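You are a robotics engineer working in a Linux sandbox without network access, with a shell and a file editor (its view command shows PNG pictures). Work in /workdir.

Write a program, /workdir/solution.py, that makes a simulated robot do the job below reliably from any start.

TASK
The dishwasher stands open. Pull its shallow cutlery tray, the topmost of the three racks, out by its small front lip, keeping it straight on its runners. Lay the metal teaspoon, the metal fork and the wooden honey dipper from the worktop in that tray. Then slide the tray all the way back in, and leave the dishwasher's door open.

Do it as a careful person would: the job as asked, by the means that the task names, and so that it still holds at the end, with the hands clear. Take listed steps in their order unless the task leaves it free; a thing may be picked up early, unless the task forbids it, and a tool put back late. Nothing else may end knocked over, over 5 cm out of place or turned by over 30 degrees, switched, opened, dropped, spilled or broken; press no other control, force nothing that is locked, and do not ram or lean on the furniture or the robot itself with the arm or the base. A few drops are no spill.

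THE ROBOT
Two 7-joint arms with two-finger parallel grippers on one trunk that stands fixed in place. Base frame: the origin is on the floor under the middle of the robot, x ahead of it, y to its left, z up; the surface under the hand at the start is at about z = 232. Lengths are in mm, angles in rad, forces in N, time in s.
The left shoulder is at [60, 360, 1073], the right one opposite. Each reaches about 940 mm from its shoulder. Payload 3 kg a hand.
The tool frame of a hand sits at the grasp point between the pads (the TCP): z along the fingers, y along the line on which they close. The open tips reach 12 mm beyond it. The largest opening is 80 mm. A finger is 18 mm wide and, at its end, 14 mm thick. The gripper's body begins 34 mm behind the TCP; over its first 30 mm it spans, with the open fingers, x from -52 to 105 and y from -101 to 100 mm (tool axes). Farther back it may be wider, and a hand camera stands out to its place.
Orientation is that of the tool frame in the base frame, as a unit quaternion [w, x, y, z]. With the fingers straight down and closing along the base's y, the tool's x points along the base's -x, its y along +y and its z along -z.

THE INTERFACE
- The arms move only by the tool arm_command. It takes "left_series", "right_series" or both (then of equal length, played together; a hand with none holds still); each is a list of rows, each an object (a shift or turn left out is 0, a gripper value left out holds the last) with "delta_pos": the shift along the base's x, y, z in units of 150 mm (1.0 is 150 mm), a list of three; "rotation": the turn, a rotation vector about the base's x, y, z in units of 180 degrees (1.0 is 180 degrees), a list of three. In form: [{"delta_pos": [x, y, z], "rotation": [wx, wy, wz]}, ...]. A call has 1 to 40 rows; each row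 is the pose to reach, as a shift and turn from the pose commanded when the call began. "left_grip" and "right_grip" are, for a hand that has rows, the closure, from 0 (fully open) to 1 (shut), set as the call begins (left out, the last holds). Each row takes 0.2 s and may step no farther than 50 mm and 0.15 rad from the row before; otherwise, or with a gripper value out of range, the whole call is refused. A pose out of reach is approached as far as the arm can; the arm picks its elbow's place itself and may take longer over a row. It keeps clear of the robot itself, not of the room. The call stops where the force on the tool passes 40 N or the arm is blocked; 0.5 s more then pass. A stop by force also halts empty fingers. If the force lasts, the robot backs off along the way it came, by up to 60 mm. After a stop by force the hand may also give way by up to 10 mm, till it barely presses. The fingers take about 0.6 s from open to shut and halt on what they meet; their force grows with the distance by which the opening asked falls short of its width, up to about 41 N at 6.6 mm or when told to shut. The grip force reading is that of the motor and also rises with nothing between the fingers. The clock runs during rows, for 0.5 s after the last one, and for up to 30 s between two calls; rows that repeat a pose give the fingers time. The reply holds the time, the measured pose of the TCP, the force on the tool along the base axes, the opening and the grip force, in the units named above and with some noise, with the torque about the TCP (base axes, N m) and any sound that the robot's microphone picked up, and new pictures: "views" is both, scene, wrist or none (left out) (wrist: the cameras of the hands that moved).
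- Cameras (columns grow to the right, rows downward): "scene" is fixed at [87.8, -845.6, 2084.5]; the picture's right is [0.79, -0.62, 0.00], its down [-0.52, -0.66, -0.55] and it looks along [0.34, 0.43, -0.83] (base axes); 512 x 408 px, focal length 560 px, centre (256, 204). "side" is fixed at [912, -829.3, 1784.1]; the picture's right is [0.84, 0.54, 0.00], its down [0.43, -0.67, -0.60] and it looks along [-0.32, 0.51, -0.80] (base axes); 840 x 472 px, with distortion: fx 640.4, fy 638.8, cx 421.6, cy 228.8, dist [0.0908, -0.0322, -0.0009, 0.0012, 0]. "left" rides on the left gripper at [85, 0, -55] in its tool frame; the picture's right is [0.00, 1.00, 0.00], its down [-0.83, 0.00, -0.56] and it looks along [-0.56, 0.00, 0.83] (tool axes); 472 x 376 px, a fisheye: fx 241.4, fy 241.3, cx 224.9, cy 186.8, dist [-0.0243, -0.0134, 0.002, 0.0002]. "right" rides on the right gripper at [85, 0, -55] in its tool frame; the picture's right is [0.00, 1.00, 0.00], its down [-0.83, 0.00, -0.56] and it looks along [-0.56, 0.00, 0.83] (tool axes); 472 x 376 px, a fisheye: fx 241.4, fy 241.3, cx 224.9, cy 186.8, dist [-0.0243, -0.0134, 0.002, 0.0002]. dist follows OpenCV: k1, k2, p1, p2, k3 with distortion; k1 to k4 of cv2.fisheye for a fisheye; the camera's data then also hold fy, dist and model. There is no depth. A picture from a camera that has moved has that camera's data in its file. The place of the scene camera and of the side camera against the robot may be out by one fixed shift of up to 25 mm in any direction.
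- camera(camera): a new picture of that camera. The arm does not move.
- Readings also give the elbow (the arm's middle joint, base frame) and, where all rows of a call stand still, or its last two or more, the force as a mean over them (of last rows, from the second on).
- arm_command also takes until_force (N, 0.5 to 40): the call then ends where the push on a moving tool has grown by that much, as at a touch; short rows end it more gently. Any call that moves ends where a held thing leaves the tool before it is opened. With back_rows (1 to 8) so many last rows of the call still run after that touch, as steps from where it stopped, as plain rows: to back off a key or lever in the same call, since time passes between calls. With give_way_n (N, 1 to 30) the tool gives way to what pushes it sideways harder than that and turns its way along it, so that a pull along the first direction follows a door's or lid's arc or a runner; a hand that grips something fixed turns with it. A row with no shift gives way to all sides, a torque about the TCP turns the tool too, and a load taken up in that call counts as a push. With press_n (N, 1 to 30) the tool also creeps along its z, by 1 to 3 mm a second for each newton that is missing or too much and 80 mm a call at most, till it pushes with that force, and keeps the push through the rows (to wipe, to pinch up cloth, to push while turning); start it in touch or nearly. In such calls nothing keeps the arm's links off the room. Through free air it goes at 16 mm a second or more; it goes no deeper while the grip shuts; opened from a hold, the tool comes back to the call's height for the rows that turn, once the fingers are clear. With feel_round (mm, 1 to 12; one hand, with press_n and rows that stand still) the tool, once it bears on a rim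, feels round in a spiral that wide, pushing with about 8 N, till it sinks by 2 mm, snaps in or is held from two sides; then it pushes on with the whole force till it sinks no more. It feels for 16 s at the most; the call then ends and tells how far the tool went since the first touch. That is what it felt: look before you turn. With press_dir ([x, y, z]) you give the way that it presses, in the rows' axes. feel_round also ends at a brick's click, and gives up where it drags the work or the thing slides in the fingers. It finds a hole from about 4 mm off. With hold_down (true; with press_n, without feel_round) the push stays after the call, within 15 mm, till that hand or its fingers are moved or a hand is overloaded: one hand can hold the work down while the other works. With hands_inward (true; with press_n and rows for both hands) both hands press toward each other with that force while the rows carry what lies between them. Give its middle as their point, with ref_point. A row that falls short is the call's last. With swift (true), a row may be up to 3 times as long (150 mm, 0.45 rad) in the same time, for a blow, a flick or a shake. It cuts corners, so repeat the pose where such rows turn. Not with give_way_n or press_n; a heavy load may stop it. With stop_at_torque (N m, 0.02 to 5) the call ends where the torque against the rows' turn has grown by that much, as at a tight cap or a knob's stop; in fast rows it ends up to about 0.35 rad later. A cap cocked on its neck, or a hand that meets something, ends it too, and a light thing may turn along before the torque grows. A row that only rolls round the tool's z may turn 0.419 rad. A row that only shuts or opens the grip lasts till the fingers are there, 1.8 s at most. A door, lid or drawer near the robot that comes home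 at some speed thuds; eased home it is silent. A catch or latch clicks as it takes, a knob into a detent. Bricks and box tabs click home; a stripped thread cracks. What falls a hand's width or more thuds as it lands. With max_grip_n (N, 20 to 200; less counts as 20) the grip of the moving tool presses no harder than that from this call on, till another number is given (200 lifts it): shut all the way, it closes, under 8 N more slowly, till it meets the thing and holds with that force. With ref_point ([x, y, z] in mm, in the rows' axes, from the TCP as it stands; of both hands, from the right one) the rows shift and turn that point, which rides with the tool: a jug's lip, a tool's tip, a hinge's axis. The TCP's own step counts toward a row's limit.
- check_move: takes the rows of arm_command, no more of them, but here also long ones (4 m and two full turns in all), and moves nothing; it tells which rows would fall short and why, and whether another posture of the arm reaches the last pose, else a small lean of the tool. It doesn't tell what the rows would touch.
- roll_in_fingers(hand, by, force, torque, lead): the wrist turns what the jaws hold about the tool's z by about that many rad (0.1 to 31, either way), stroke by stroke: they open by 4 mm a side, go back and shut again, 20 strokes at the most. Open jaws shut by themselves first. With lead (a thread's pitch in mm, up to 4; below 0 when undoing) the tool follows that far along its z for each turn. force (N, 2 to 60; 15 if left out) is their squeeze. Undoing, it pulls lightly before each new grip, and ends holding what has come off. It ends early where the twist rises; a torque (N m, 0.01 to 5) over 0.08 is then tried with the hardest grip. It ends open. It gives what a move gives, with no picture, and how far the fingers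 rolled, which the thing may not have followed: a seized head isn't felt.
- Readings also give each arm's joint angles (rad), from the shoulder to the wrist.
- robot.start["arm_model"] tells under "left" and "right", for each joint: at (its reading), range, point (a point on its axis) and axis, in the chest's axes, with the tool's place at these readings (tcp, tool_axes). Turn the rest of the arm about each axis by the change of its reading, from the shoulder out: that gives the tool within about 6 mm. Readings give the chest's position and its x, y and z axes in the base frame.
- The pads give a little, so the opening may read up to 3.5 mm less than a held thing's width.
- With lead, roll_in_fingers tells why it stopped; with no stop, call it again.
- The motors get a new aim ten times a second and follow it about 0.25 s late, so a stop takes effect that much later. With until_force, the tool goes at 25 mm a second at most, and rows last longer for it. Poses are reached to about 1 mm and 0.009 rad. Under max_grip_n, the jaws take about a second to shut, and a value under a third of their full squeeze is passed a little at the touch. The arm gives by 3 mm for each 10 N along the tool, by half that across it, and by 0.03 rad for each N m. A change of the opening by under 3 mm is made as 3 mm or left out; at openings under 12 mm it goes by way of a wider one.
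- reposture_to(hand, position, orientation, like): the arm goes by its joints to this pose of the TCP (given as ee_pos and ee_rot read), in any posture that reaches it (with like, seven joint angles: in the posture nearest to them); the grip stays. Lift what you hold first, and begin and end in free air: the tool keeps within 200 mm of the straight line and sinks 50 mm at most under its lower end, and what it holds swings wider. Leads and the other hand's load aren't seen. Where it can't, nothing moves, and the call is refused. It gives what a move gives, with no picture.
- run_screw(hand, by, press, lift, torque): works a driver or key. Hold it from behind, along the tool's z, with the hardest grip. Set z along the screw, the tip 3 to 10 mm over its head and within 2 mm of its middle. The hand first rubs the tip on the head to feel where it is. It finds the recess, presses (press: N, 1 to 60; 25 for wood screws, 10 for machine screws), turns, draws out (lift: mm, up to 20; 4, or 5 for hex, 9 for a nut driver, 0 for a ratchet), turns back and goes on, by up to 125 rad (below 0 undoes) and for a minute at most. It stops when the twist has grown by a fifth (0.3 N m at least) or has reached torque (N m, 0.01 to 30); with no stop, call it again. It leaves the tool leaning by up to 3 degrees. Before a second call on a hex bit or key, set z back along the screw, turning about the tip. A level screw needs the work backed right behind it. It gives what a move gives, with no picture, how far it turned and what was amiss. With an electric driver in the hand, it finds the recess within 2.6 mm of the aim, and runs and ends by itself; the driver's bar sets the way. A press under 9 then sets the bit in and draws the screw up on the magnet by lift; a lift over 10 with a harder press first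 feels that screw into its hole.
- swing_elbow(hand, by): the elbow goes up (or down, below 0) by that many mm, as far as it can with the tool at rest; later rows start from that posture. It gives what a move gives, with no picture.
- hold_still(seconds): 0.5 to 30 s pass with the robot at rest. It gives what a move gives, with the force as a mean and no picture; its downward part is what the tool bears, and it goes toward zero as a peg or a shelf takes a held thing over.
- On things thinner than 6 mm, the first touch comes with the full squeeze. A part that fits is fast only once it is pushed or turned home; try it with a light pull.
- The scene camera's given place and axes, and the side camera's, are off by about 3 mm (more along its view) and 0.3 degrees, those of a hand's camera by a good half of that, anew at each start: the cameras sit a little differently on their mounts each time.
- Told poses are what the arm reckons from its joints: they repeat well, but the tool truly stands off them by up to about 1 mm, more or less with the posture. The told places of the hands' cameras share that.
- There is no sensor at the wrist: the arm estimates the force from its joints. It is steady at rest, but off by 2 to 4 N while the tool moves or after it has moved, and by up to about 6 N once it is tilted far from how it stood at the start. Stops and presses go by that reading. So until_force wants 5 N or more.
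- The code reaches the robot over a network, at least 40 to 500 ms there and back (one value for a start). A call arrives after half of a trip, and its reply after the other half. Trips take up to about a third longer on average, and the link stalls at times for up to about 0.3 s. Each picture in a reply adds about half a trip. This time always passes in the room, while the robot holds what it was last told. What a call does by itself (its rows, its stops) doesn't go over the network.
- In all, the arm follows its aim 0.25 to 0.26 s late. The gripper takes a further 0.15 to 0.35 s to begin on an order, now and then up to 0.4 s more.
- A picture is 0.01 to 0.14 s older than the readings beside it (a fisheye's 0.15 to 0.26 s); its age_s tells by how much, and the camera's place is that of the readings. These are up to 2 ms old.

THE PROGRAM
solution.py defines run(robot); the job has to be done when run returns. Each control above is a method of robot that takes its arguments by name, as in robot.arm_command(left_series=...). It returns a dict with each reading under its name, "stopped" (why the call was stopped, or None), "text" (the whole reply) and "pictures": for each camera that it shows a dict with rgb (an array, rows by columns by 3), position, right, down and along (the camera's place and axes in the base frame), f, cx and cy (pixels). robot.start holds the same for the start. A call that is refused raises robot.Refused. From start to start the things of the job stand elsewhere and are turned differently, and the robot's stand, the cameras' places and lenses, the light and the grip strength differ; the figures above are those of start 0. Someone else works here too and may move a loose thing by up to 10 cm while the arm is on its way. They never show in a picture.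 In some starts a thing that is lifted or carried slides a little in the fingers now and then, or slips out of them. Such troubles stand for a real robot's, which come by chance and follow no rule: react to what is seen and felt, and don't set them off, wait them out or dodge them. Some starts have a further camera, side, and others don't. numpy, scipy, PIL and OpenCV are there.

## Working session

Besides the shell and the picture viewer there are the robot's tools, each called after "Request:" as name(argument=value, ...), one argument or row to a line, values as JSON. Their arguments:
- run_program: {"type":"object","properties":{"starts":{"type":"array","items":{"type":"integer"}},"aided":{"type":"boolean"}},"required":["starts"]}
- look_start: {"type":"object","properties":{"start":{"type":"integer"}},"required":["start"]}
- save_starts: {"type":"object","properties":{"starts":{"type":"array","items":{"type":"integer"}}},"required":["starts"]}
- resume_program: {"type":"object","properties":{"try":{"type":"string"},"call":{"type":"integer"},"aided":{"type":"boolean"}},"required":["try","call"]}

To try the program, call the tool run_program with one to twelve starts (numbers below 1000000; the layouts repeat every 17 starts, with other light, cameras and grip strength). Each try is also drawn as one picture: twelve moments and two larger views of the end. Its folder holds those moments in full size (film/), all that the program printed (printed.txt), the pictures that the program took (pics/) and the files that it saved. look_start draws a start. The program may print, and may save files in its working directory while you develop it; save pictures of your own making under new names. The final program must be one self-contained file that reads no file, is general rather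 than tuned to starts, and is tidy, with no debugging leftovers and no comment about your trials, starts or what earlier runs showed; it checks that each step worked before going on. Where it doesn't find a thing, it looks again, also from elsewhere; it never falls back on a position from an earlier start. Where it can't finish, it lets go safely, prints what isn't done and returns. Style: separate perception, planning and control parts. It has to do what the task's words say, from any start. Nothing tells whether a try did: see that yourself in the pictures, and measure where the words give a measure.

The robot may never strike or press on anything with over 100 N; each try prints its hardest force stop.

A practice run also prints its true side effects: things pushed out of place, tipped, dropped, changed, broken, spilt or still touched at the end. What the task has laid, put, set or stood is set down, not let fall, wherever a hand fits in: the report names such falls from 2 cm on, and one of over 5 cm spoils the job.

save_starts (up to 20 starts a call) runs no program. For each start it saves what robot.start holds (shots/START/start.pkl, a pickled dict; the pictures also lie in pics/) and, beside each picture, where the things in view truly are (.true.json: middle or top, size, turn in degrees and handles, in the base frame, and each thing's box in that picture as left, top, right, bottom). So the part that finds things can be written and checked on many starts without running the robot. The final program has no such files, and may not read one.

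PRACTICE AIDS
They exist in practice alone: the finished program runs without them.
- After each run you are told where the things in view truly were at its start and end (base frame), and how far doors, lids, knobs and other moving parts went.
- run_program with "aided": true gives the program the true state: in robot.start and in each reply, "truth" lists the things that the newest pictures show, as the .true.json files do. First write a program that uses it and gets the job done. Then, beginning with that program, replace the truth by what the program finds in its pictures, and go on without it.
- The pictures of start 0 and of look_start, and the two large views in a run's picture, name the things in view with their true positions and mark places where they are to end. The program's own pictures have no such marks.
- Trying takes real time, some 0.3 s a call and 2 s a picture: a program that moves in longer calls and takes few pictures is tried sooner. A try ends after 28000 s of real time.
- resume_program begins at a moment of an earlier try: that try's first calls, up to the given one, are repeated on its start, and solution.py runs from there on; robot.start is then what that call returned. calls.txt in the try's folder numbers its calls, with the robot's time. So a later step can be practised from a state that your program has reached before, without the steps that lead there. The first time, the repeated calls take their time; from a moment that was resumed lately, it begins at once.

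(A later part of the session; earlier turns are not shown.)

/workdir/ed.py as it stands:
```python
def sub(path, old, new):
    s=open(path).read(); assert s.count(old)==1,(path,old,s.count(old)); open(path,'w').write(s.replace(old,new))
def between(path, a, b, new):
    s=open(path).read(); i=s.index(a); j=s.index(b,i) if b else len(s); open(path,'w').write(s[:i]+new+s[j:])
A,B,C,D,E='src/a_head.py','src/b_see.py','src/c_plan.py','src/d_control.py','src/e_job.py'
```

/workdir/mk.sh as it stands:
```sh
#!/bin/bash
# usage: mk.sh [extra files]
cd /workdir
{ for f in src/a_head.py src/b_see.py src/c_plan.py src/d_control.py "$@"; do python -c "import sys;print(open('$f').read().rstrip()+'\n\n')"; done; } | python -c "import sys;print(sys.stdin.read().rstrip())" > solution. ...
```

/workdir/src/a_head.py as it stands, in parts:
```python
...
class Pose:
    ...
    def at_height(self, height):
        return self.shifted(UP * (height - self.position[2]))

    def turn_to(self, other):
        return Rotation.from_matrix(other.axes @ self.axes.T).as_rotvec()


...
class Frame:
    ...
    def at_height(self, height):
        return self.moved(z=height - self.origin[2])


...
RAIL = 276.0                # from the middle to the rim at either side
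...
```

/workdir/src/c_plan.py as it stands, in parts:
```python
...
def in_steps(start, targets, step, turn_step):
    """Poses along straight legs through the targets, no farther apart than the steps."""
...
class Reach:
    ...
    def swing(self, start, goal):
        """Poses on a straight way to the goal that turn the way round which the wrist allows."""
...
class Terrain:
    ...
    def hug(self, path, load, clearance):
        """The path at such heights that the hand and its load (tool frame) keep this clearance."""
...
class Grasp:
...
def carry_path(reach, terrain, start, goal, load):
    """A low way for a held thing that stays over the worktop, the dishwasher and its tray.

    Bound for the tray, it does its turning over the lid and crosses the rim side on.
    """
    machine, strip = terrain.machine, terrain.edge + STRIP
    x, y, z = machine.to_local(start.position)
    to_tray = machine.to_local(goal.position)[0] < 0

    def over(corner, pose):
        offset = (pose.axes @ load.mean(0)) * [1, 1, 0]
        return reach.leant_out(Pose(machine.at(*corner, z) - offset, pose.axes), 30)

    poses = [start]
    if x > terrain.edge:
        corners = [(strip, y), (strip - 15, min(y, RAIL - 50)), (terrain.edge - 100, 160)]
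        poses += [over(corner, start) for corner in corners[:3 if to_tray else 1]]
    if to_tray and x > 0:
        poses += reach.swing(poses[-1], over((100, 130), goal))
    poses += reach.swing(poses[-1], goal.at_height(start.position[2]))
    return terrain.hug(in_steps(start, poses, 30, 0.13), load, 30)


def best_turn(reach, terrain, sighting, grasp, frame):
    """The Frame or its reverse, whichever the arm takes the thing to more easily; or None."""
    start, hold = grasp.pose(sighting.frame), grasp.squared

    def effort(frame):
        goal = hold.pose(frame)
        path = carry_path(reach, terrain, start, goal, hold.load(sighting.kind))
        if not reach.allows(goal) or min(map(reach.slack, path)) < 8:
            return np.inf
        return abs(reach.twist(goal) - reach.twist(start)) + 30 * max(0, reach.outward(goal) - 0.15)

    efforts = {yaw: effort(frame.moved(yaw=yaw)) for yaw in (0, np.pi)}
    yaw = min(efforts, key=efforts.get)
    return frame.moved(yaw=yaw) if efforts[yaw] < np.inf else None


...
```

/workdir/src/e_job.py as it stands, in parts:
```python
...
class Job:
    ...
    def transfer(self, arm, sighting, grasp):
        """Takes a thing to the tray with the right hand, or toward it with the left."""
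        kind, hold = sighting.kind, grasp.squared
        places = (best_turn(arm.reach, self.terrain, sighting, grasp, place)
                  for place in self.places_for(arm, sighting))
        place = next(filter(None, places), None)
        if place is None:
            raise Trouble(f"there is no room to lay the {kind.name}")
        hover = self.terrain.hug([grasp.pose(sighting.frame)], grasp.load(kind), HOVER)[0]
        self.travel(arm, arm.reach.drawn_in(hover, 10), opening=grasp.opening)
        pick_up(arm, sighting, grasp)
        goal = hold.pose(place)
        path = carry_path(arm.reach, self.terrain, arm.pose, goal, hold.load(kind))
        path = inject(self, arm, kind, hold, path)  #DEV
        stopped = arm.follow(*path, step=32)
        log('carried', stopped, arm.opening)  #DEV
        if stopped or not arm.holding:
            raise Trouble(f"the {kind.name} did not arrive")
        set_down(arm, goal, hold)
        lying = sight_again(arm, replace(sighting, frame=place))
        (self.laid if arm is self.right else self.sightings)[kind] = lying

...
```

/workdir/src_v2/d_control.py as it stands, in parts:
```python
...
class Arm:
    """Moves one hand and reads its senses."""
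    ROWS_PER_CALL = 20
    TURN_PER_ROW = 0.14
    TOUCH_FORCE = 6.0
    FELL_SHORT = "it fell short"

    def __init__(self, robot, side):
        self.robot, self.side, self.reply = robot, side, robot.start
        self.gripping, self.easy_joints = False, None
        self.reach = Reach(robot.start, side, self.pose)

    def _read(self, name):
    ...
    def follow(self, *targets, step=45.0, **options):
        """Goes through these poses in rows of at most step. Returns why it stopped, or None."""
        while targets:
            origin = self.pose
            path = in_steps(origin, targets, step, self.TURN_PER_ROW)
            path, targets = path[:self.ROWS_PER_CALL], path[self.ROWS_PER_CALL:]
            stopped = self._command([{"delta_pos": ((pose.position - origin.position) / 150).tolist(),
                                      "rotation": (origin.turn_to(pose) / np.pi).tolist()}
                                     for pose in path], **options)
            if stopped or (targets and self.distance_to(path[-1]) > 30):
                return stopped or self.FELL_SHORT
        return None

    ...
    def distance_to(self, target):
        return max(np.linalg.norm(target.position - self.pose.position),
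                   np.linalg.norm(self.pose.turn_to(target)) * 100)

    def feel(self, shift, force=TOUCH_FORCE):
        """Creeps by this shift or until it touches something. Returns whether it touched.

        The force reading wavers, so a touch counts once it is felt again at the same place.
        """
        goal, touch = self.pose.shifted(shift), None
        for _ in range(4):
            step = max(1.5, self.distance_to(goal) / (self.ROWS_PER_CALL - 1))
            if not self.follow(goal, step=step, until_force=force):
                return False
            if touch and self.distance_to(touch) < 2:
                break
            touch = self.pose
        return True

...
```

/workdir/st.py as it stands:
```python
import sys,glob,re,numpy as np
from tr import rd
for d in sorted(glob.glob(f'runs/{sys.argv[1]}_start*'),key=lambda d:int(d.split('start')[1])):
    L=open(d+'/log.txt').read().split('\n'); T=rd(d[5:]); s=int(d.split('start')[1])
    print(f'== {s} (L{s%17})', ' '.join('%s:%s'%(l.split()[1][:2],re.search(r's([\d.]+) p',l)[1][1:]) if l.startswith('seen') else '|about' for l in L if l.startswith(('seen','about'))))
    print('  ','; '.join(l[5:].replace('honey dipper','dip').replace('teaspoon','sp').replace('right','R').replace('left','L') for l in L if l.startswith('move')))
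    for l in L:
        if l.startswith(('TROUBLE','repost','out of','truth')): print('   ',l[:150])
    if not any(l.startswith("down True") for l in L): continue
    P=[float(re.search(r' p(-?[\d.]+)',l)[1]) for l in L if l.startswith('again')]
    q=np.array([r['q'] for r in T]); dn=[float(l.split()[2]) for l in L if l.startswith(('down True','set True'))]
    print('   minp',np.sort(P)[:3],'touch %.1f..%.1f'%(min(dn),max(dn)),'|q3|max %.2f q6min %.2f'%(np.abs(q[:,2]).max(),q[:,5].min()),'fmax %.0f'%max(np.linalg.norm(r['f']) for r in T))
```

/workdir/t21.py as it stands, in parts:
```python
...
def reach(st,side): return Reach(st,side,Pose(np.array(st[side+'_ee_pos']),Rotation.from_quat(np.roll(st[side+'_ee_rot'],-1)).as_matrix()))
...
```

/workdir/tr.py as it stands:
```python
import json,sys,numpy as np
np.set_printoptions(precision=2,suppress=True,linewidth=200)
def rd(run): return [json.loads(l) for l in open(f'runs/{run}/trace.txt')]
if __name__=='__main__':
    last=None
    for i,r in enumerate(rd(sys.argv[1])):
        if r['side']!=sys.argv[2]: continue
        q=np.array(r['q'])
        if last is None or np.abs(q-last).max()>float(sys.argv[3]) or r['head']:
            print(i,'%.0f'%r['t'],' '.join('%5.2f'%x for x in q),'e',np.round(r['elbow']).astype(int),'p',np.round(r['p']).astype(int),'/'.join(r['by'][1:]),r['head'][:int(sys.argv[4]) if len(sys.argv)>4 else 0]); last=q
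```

```bash
cd /workdir && cat > e37.py <<'EOF'
from ed import *
sub(D,'''    ROWS_PER_CALL = 20
    TURN_PER_ROW = 0.14
''','''    ROWS_PER_CALL = 40
    TURN_PER_CALL, TURN_PER_ROW = 2.9, 0.14
''')
sub(D,'''            path, targets = path[:self.ROWS_PER_CALL], path[self.ROWS_PER_CALL:]
''','''            turns = [np.linalg.norm(one.turn_to(other)) for one, other in zip([origin, *path], path)]
            count = min(self.ROWS_PER_CALL, np.searchsorted(np.cumsum(turns), self.TURN_PER_CALL))
            path, targets = path[:count], path[count:]
''')
sub(D,"self.distance_to(goal) / (self.ROWS_PER_CALL - 1))","self.distance_to(goal) / 19)")
between(C,'''    poses = [start]
    if x > terrain.edge:''','''def best_turn(''','''    path = [start]
    if x > terrain.edge:
        corners = [(strip, y), (strip - 15, min(y, RAIL - 50))] if to_tray else [(strip, y)]
        path += in_steps(start, [over(corner, start) for corner in corners], 30, 0.13)
        if to_tray:
            path += in_steps(path[-1], [over((terrain.edge - 100, 160), start)], 46, 0.13)
    if to_tray and x > 0:
        path += in_steps(path[-1], reach.swing(path[-1], over((100, 130), goal)), 46, 0.13)
    last_leg = reach.swing(path[-1], goal.at_height(start.position[2]))
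    return terrain.hug(path + in_steps(path[-1], last_leg, 44 if to_tray else 30, 0.13), load, 30)


''')
sub(E,"stopped = arm.follow(*path, step=32)\n        log","stopped = arm.follow(*path, step=49)\n        log")
EOF
python e37.py && ./mk.sh src/e_job.py && python -c "import solution" && python t21.py | grep -v "\[ *[0-9]\{2\}\. \|\[1[57]\|\[200" | cut -c1-100
```

```text
L 0 -798 [201, 291, 192, 93, 25]
   tea [423. 522.] 10.2 l30 k-25 n61 cross y193 ymax 193 slack 8 out -0.37 None
   for [325. 387.] 1.2 l-8 k0 n30 cross y193 ymax 193 slack 34 out 0.11 None
   hon [336. 303.] 1.1 l-8 k0 n30 cross y193 ymax 193 slack 20 out 0.11 None
   for [302. 420.] 0.2 l0 k0 n21 cross y193 ymax 193 slack 27 out -0.00 None
   tea [304. 343.] 1.1 l-8 k0 n28 cross y193 ymax 193 slack 28 out 0.12 None
   for [380. 429.] 4.0 l-15 k0 n35 cross y193 ymax 193 slack 26 out -0.19 None
   hon [333. 531.] 1.1 l-8 k0 n26 cross y193 ymax 193 slack 19 out -0.10 None
   for [302. 420.] 0.2 l0 k0 n21 cross y193 ymax 193 slack 27 out -0.00 None
L 6 -747 [248, 331, 216, 124, 41]
   tea [447. 514.] inf None None
   for [380. 427.] 3.2 l22 k0 n61 cross y193 ymax 193 slack 39 out -0.25 None
   hon [341. 533.] 8.0 l-15 k-25 n27 cross y193 ymax 193 slack 28 out -0.17 None
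   for [302. 420.] 0.2 l0 k0 n21 cross y193 ymax 193 slack 28 out -0.00 None
   tea [269. 352.] 0.3 l0 k0 n20 cross y193 ymax 193 slack 27 out -0.00 None
   for [396. 458.] 3.2 l22 k0 n63 cross y193 ymax 193 slack 12 out -0.28 None
   hon [417. 511.] 4.1 l30 k0 n37 cross y193 ymax 193 slack 33 out 0.40 None
   for [302. 420.] 0.2 l0 k0 n21 cross y193 ymax 193 slack 27 out 0.00 None
   tea [360. 358.] 2.9 l-15 k0 n32 cross y193 ymax 193 slack 21 out -0.19 None
   for [598. 512.] inf None None
   hon [316. 477.] 1.1 l-8 k0 n33 cross y193 ymax 193 slack 28 out 0.12 None
   for [302. 420.] 0.2 l0 k0 n21 cross y193 ymax 193 slack 27 out 0.00 None
L 16 -747 [247, 331, 216, 123, 40]
   tea [300. 293.] 0.0 l0 k0 n33 cross y193 ymax 193 slack 27 out -0.00 None
   for [380. 427.] 3.2 l22 k0 n61 cross y193 ymax 193 slack 38 out -0.25 None
   hon [400. 479.] 4.2 l30 k0 n64 cross y193 ymax 193 slack 30 out -0.35 None
   for [302. 420.] 0.2 l0 k0 n21 cross y193 ymax 193 slack 28 out -0.00 None
```

Request:
run_program(
  starts=[56,57,55,66,58,60,61,62],
  aided=true,
)

```text
start 56: the program ran to its end; ended at 354 s after 132 calls; force stops 0; side effects: none; picture: runs/027_start56/film.png
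truly, at the start (base frame, mm): dishwasher cutlery rack middle [934.0, -195.0, 734.0], slid to 0.0 (shut 0.0, open 420.0); teaspoon middle [741.0, 44.0, 901.0], turned 1.0 degrees; table fork middle [728.0, 174.0, 901.0], turned -141.0 degrees; honey dipper middle [596.0, 210.0, 909.0], turned -72.0 degrees
truly, at the end (base frame, mm): dishwasher cutlery rack middle [934.0, -194.0, 734.0], slid to 0.0 (shut 0.0, open 420.0); teaspoon middle [918.0, -178.0, 739.0], turned -45.0 degrees; table fork middle [812.0, -285.0, 739.0], turned -45.0 degrees; honey dipper middle [862.0, -229.0, 747.0], turned -45.0 degrees
truly, parts that move: dishwasher cutlery rack slides from 0 (shut) to 420 (open) mm: 0 at the start, 0 to 420 on the way, 0 at the end; drill direction switch slides from -5 (shut) to 5 (open) mm: 5 at the start, 5 to 5 on the way, 5 at the end; dishwasher upper rack slides from 0 (shut) to 420 (open) mm: 0 at the start, 0 to 0 on the way, 0 at the end; upper spray arm turns from 0 (shut) to 360 (open) degrees: 0 at the start, 0 to 0 on the way, 0 at the end; drill chuck turns from 0 (shut) to 360 (open) degrees: 0 at the start, 0 to 0 on the way, 0 at the end; drill battery catch turns from 0 (shut) to 10 (open) degrees: -0 at the start, -0 to -0 on the way, -0 at the end

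start 57: the program ran to its end; ended at 434 s after 194 calls; force stops 0; side effects: none; picture: runs/027_start57/film.png
truly, at the start (base frame, mm): dishwasher cutlery rack middle [898.0, -160.0, 734.0], slid to 0.0 (shut 0.0, open 420.0); teaspoon middle [651.0, 320.0, 901.0], turned -146.0 degrees; table fork middle [665.0, 212.0, 901.0], turned 45.0 degrees; honey dipper middle [562.0, 260.0, 909.0], turned -49.0 degrees; panel clip middle [843.0, 132.0, 903.0], turned 5.0 degrees; stubby orange screwdriver middle [910.0, 25.0, 908.0], turned -37.0 degrees; driver bit middle [895.0, -7.0, 900.0], turned -17.0 degrees; dishwasher filter middle [919.0, 330.0, 956.0], turned -33.0 degrees; drill chuck middle [1013.0, -56.0, 1097.0], turned to 0.0 degrees (shut 0.0, open 360.0); drill trigger middle [988.0, -119.0, 1051.0], slid to -0.0 (shut 0.0, open 8.0); drill direction switch middle [973.0, -142.0, 1063.0], slid to 5.0 (shut -5.0, open 5.0); cordless drill middle [980.0, -138.0, 1037.0], turned 68.0 degrees; small red screwdriver middle [1000.0, 60.0, 903.0], turned -139.0 degrees; lower spray arm middle [1008.0, 260.0, 907.0], turned 74.0 degrees
truly, at the end (base frame, mm): dishwasher cutlery rack middle [898.0, -159.0, 734.0], slid to 0.0 (shut 0.0, open 420.0); teaspoon middle [824.0, -190.0, 739.0], turned 134.0 degrees; table fork middle [876.0, -135.0, 739.0], turned -46.0 degrees; honey dipper middle [770.0, -243.0, 747.0], turned -46.0 degrees
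truly, parts that move: dishwasher cutlery rack slides from 0 (shut) to 420 (open) mm: 0 at the start, 0 to 420 on the way, 0 at the end; drill chuck turns from 0 (shut) to 360 (open) degrees: 0 at the start, 0 to 0 on the way, 0 at the end; drill trigger slides from 0 (shut) to 8 (open) mm: -0 at the start, -0 to -0 on the way, -0 at the end; drill direction switch slides from -5 (shut) to 5 (open) mm: 5 at the start, 5 to 5 on the way, 5 at the end; dishwasher upper rack slides from 0 (shut) to 420 (open) mm: 0 at the start, 0 to 0 on the way, 0 at the end; upper spray arm turns from 0 (shut) to 360 (open) degrees: 0 at the start, 0 to 0 on the way, 0 at the end; drill battery catch turns from 0 (shut) to 10 (open) degrees: -0 at the start, -0 to -0 on the way, -0 at the end

start 55: the program ran to its end; ended at 442 s after 162 calls; force stops 0; side effects: none; picture: runs/027_start55/film.png
truly, at the start (base frame, mm): teaspoon middle [790.0, 46.0, 901.0], turned 139.0 degrees; table fork middle [651.0, 165.0, 901.0], turned -137.0 degrees; honey dipper middle [662.0, 272.0, 909.0], turned -127.0 degrees; panel clip middle [878.0, 97.0, 903.0], turned 5.0 degrees; stubby orange screwdriver middle [946.0, -10.0, 908.0], turned -37.0 degrees
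truly, at the end (base frame, mm): dishwasher cutlery rack middle [934.0, -194.0, 734.0], slid to 0.0 (shut 0.0, open 420.0); teaspoon middle [865.0, -230.0, 739.0], turned 135.0 degrees; table fork middle [916.0, -178.0, 739.0], turned 135.0 degrees; honey dipper middle [809.0, -281.0, 747.0], turned -45.0 degrees
truly, parts that move: dishwasher cutlery rack slides from 0 (shut) to 420 (open) mm: 0 at the start, 0 to 420 on the way, 0 at the end; dishwasher upper rack slides from 0 (shut) to 420 (open) mm: 0 at the start, 0 to 0 on the way, 0 at the end; upper spray arm turns from 0 (shut) to 360 (open) degrees: 0 at the start, 0 to 0 on the way, -0 at the end; drill chuck turns from 0 (shut) to 360 (open) degrees: 0 at the start, 0 to 0 on the way, 0 at the end; drill battery catch turns from 0 (shut) to 10 (open) degrees: -0 at the start, -0 to -0 on the way, -0 at the end

start 66: the program ran to its end; ended at 329 s after 146 calls; force stops 0; side effects: none; picture: runs/027_start66/film.png
truly, at the start (base frame, mm): teaspoon middle [771.0, 78.0, 901.0], turned 45.0 degrees; table fork middle [830.0, 355.0, 901.0], turned -138.0 degrees; honey dipper middle [655.0, 131.0, 909.0], turned 37.0 degrees; panel clip middle [914.0, 61.0, 903.0], turned 5.0 degrees
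truly, at the end (base frame, mm): dishwasher cutlery rack middle [969.0, -230.0, 734.0], slid to 0.0 (shut 0.0, open 420.0); teaspoon middle [901.0, -266.0, 739.0], turned 135.0 degrees; table fork middle [849.0, -320.0, 739.0], turned 135.0 degrees; honey dipper middle [957.0, -215.0, 747.0], turned -46.0 degrees
truly, parts that move: dishwasher cutlery rack slides from 0 (shut) to 420 (open) mm: 0 at the start, 0 to 420 on the way, 0 at the end; dishwasher upper rack slides from 0 (shut) to 420 (open) mm: 0 at the start, 0 to 0 on the way, 0 at the end; upper spray arm turns from 0 (shut) to 360 (open) degrees: 0 at the start, 0 to 0 on the way, 0 at the end; drill battery catch turns from 0 (shut) to 10 (open) degrees: -0 at the start, -0 to -0 on the way, -0 at the end; drill chuck turns from 0 (shut) to 360 (open) degrees: 0 at the start, 0 to 0 on the way, 0 at the end; tap lever turns from 0 (shut) to 60 (open) degrees: -0 at the start, -0 to -0 on the way, -0 at the end

start 58: the program ran to its end; ended at 327 s after 123 calls; force stops 0; side effects: none; picture: runs/027_start58/film.png
truly, at the start (base frame, mm): teaspoon middle [834.0, -110.0, 901.0], turned 135.0 degrees; table fork middle [700.0, 177.0, 901.0], turned 45.0 degrees; honey dipper middle [608.0, 185.0, 909.0], turned -129.0 degrees
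truly, at the end (base frame, mm): dishwasher cutlery rack middle [934.0, -195.0, 734.0], slid to 0.0 (shut 0.0, open 420.0); teaspoon middle [815.0, -284.0, 739.0], turned -46.0 degrees; table fork middle [868.0, -232.0, 739.0], turned 135.0 degrees; honey dipper middle [921.0, -179.0, 747.0], turned 134.0 degrees
truly, parts that move: dishwasher cutlery rack slides from 0 (shut) to 420 (open) mm: 0 at the start, 0 to 420 on the way, 0 at the end; dishwasher upper rack slides from 0 (shut) to 420 (open) mm: 0 at the start, 0 to 0 on the way, 0 at the end; upper spray arm turns from 0 (shut) to 360 (open) degrees: 0 at the start, 0 to 0 on the way, 0 at the end; drill chuck turns from 0 (shut) to 360 (open) degrees: 0 at the start, 0 to 0 on the way, 0 at the end; drill battery catch turns from 0 (shut) to 10 (open) degrees: -0 at the start, -0 to -0 on the way, -0 at the end

start 60: the program ran to its end; ended at 353 s after 134 calls; force stops 0; side effects: none; picture: runs/027_start60/film.png
truly, at the start (base frame, mm): teaspoon middle [690.0, 88.0, 901.0], turned 162.0 degrees; table fork middle [665.0, 212.0, 901.0], turned 45.0 degrees; honey dipper middle [578.0, 255.0, 909.0], turned -146.0 degrees; panel clip middle [843.0, 132.0, 903.0], turned 5.0 degrees
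truly, at the end (base frame, mm): dishwasher cutlery rack middle [898.0, -159.0, 734.0], slid to 0.0 (shut 0.0, open 420.0); teaspoon middle [883.0, -139.0, 739.0], turned 135.0 degrees; table fork middle [774.0, -244.0, 739.0], turned 135.0 degrees; honey dipper middle [829.0, -193.0, 747.0], turned 134.0 degrees
truly, parts that move: dishwasher upper rack slides from 0 (shut) to 420 (open) mm: 0 at the start, 0 to 0 on the way, 0 at the end; dishwasher cutlery rack slides from 0 (shut) to 420 (open) mm: 0 at the start, 0 to 420 on the way, 0 at the end; upper spray arm turns from 0 (shut) to 360 (open) degrees: 0 at the start, 0 to 0 on the way, 0 at the end; drill chuck turns from 0 (shut) to 360 (open) degrees: 0 at the start, 0 to 0 on the way, 0 at the end; drill trigger slides from 0 (shut) to 8 (open) mm: -0 at the start, -0 to -0 on the way, -0 at the end; drill battery catch turns from 0 (shut) to 10 (open) degrees: -0 at the start, -0 to -0 on the way, -0 at the end

start 61: the program ran to its end; ended at 326 s after 132 calls; force stops 0; side effects: none; picture: runs/027_start61/film.png
truly, at the start (base frame, mm): teaspoon middle [684.0, 143.0, 901.0], turned 43.0 degrees; table fork middle [665.0, 212.0, 901.0], turned 45.0 degrees; honey dipper middle [672.0, 326.0, 909.0], turned -128.0 degrees; torx screw middle [754.0, 17.0, 901.0], turned 34.0 degrees; torx screw middle [821.0, 178.0, 901.0], turned -35.0 degrees; panel clip middle [843.0, 132.0, 903.0], turned 5.0 degrees; torx screw middle [854.0, 74.0, 901.0], turned 106.0 degrees; torx screw middle [850.0, 182.0, 901.0], turned 12.0 degrees; torx screw middle [856.0, 46.0, 901.0], turned 153.0 degrees; torx screw middle [878.0, 147.0, 901.0], turned 59.0 degrees; torx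 screw middle [863.0, 19.0, 901.0], turned -160.0 degrees; torx screw middle [858.0, -26.0, 901.0], turned -113.0 degrees; stubby orange screwdriver middle [910.0, 26.0, 908.0], turned -37.0 degrees; driver bit middle [895.0, -7.0, 900.0], turned -17.0 degrees; dishwasher filter middle [919.0, 331.0, 956.0], turned -33.0 degrees; drill chuck middle [1013.0, -56.0, 1097.0], turned to 0.0 degrees (shut 0.0, open 360.0)
truly, at the end (base frame, mm): dishwasher cutlery rack middle [898.0, -159.0, 734.0], slid to 0.0 (shut 0.0, open 420.0); teaspoon middle [880.0, -139.0, 739.0], turned -46.0 degrees; table fork middle [828.0, -193.0, 739.0], turned 134.0 degrees; honey dipper middle [774.0, -245.0, 747.0], turned -46.0 degrees
truly, parts that move: drill chuck turns from 0 (shut) to 360 (open) degrees: 0 at the start, 0 to 0 on the way, 0 at the end; drill direction switch slides from -5 (shut) to 5 (open) mm: 5 at the start, 5 to 5 on the way, 5 at the end; dishwasher upper rack slides from 0 (shut) to 420 (open) mm: 0 at the start, 0 to 0 on the way, 0 at the end; dishwasher cutlery rack slides from 0 (shut) to 420 (open) mm: 0 at the start, 0 to 420 on the way, 0 at the end; upper spray arm turns from 0 (shut) to 360 (open) degrees: 0 at the start, 0 to 0 on the way, 0 at the end; drill battery catch turns from 0 (shut) to 10 (open) degrees: -0 at the start, -0 to -0 on the way, -0 at the end; drill trigger slides from 0 (shut) to 8 (open) mm: -0 at the start, -0 to -0 on the way, -0 at the end

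start 62: the program ran to its end; ended at 356 s after 146 calls; force stops 0; side effects: none; picture: runs/027_start62/film.png
truly, at the start (base frame, mm): dishwasher cutlery rack middle [934.0, -195.0, 734.0], slid to 0.0 (shut 0.0, open 420.0); teaspoon middle [721.0, 57.0, 901.0], turned 92.0 degrees; table fork middle [688.0, 156.0, 901.0], turned 42.0 degrees; honey dipper middle [610.0, 192.0, 909.0], turned 13.0 degrees; panel clip middle [878.0, 96.0, 903.0], turned 5.0 degrees
truly, at the end (base frame, mm): dishwasher cutlery rack middle [934.0, -195.0, 734.0], slid to 0.0 (shut 0.0, open 420.0); teaspoon middle [918.0, -178.0, 739.0], turned 135.0 degrees; table fork middle [810.0, -284.0, 739.0], turned -45.0 degrees; honey dipper middle [860.0, -228.0, 747.0], turned -46.0 degrees
truly, parts that move: dishwasher cutlery rack slides from 0 (shut) to 420 (open) mm: 0 at the start, 0 to 420 on the way, 0 at the end; drill direction switch slides from -5 (shut) to 5 (open) mm: 5 at the start, 5 to 5 on the way, 5 at the end; dishwasher upper rack slides from 0 (shut) to 420 (open) mm: 0 at the start, 0 to 0 on the way, 0 at the end; upper spray arm turns from 0 (shut) to 360 (open) degrees: 0 at the start, 0 to 0 on the way, 0 at the end; drill trigger slides from 0 (shut) to 8 (open) mm: -0 at the start, -0 to -0 on the way, -0 at the end; drill chuck turns from 0 (shut) to 360 (open) degrees: 0 at the start, 0 to 0 on the way, 0 at the end; drill battery catch turns from 0 (shut) to 10 (open) degrees: -0 at the start, -0 to -0 on the way, -0 at the end
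```

```bash
cd /workdir; cp -r src src_v3; python st.py 027 | grep -v repost | cut -c1-260
```

```text
== 55 (L4) te:.61 fo:.48 ho:.38 |about fo:.50
   1.3 R fork u0 f3 l-8 k0; 2.2 R fork u15 f3 l-8 k0; 4.7 L sp u5 f3 l-8 k0; 4.7 L sp u5 f3 l-8 k0; 0.4 R sp u5 f0 l0 k0; 8.1 L dip u10 f0 l0 k0; 8.1 L dip u10 f0 l0 k0; 3.4 R dip u10 f3 l0 k0
    TROUBLE the fork is not under the hand hand [651. 161. 973.]
    truth [([698.0, 113.0, 901.0], -134.0, 0)]
   minp [0.02 0.37 0.37] touch -1.3..-0.2 |q3|max 0.63 q6min 0.20 fmax 4
== 56 (L5) te:.49 fo:.51 ho:.43
   1.5 R sp u5 f0 l-8 k0; 2.3 R dip u10 f3 l-8 k0; 2.3 R dip u10 f3 l-8 k0; 4.0 L fork u0 f0 l0 k0; 4.0 L fork u0 f0 l0 k0; 0.9 R fork u0 f3 l0 k0
   minp [0.32 0.32 0.35] touch -2.2..2.8 |q3|max 1.39 q6min 0.25 fmax 7
== 57 (L6) te:.39 fo:.44 ho:.49 |about fo:.85 |about te:.33
   3.3 R fork u0 f3 l22 k0; 2.6 R fork u-20 f3 l0 k0; 6.8 L sp u5 f3 l0 k0; 6.8 L sp u5 f3 l0 k0; 0.9 R sp u5 f0 l0 k0; 3.6 R sp u5 f3 l0 k0; 5.8 L dip u10 f0 l0 k0; 5.8 L dip u10 f0 l0 k0; 3.7 R dip u10 f3 l0 k0
    TROUBLE the fork did not arrive hand [ 677. -152.  855.]
    truth [([682.0, -150.0, 797.0], -11.0, 0)]
    TROUBLE the teaspoon did not arrive hand [725. -10. 943.]
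    truth [([725.0, 17.0, 901.0], 120.0, 0)]
   minp [0.29 0.36 0.36] touch -1.9..1.9 |q3|max 1.10 q6min 0.24 fmax 5
== 58 (L7) te:.47 fo:.50 ho:.47 |about fo:.49
   0.6 R dip u10 f3 l0 k0; 3.4 R fork u0 f3 l22 k0; 3.4 R fork u0 f3 l22 k0; 3.8 R fork u0 f0 l-15 k0; 7.0 R sp u-10 f0 l30 k0; 7.0 R sp u-10 f0 l30 k0
    TROUBLE the fork is not under the hand hand [700. 173. 974.]
    truth [([733.0, 123.0, 901.0], 48.0, 0)]
   minp [0.09 0.38 0.4 ] touch -1.6..-0.1 |q3|max 0.72 q6min 0.40 fmax 7
== 60 (L9) te:.52 fo:.46 ho:.44 |about fo:.77
   0.5 R sp u5 f0 l0 k0; 2.2 R dip u10 f3 l-8 k0; 2.2 R dip u10 f3 l-8 k0; 3.4 R fork u0 f3 l22 k0; 3.4 R fork u0 f3 l22 k0; 1.5 R fork u15 f0 l0 k0
    TROUBLE the fork did not arrive hand [ 670. -207.  854.]
    truth [([675.0, -192.0, 797.0], 144.0, 0)]
   minp [0.35 0.39 0.41] touch -2.1..-0.6 |q3|max 0.66 q6min 0.05 fmax 8
== 61 (L10) te:.49 fo:.47 ho:.51
   2.4 R sp u5 f0 l-15 k0; 3.5 R fork u0 f3 l22 k0; 3.5 R fork u0 f3 l22 k0; 4.9 L dip u10 f0 l0 k0; 4.9 L dip u10 f0 l0 k0; 3.2 R dip u10 f3 l0 k0
   minp [0.34 0.37 0.4 ] touch -0.8..2.1 |q3|max 0.74 q6min 0.01 fmax 8
== 62 (L11) te:.47 fo:.49 ho:.48 |about fo:.46
   1.2 R sp u5 f0 l-8 k0; 2.6 R dip u10 f0 l-8 k0; 2.6 R dip u10 f0 l-8 k0; 3.1 R fork u0 f0 l-15 k0; 3.1 R fork u0 f0 l-15 k0; 5.9 L fork u0 f0 l0 k0; 1.7 R fork u15 f3 l0 k0
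    TROUBLE the fork is not under the hand hand [689. 160. 933.]
    truth [([746.0, 236.0, 901.0], 42.0, 0)]
   minp [0.08 0.37 0.43] touch -1.8..-0.6 |q3|max 0.67 q6min 0.23 fmax 8
== 66 (L15) te:.53 fo:.23 ho:.53 |about fo:.41
   1.9 R dip u-5 f0 l0 k0; 3.3 R sp u-10 f0 l-15 k0; 3.3 R sp u-10 f0 l-15 k0; 6.6 L fork u0 f3 l0 k0; 0.8 R fork u0 f0 l0 k0
   minp [0.31 0.33 0.36] touch -1.7..-0.3 |q3|max 0.73 q6min 0.40 fmax 11
```

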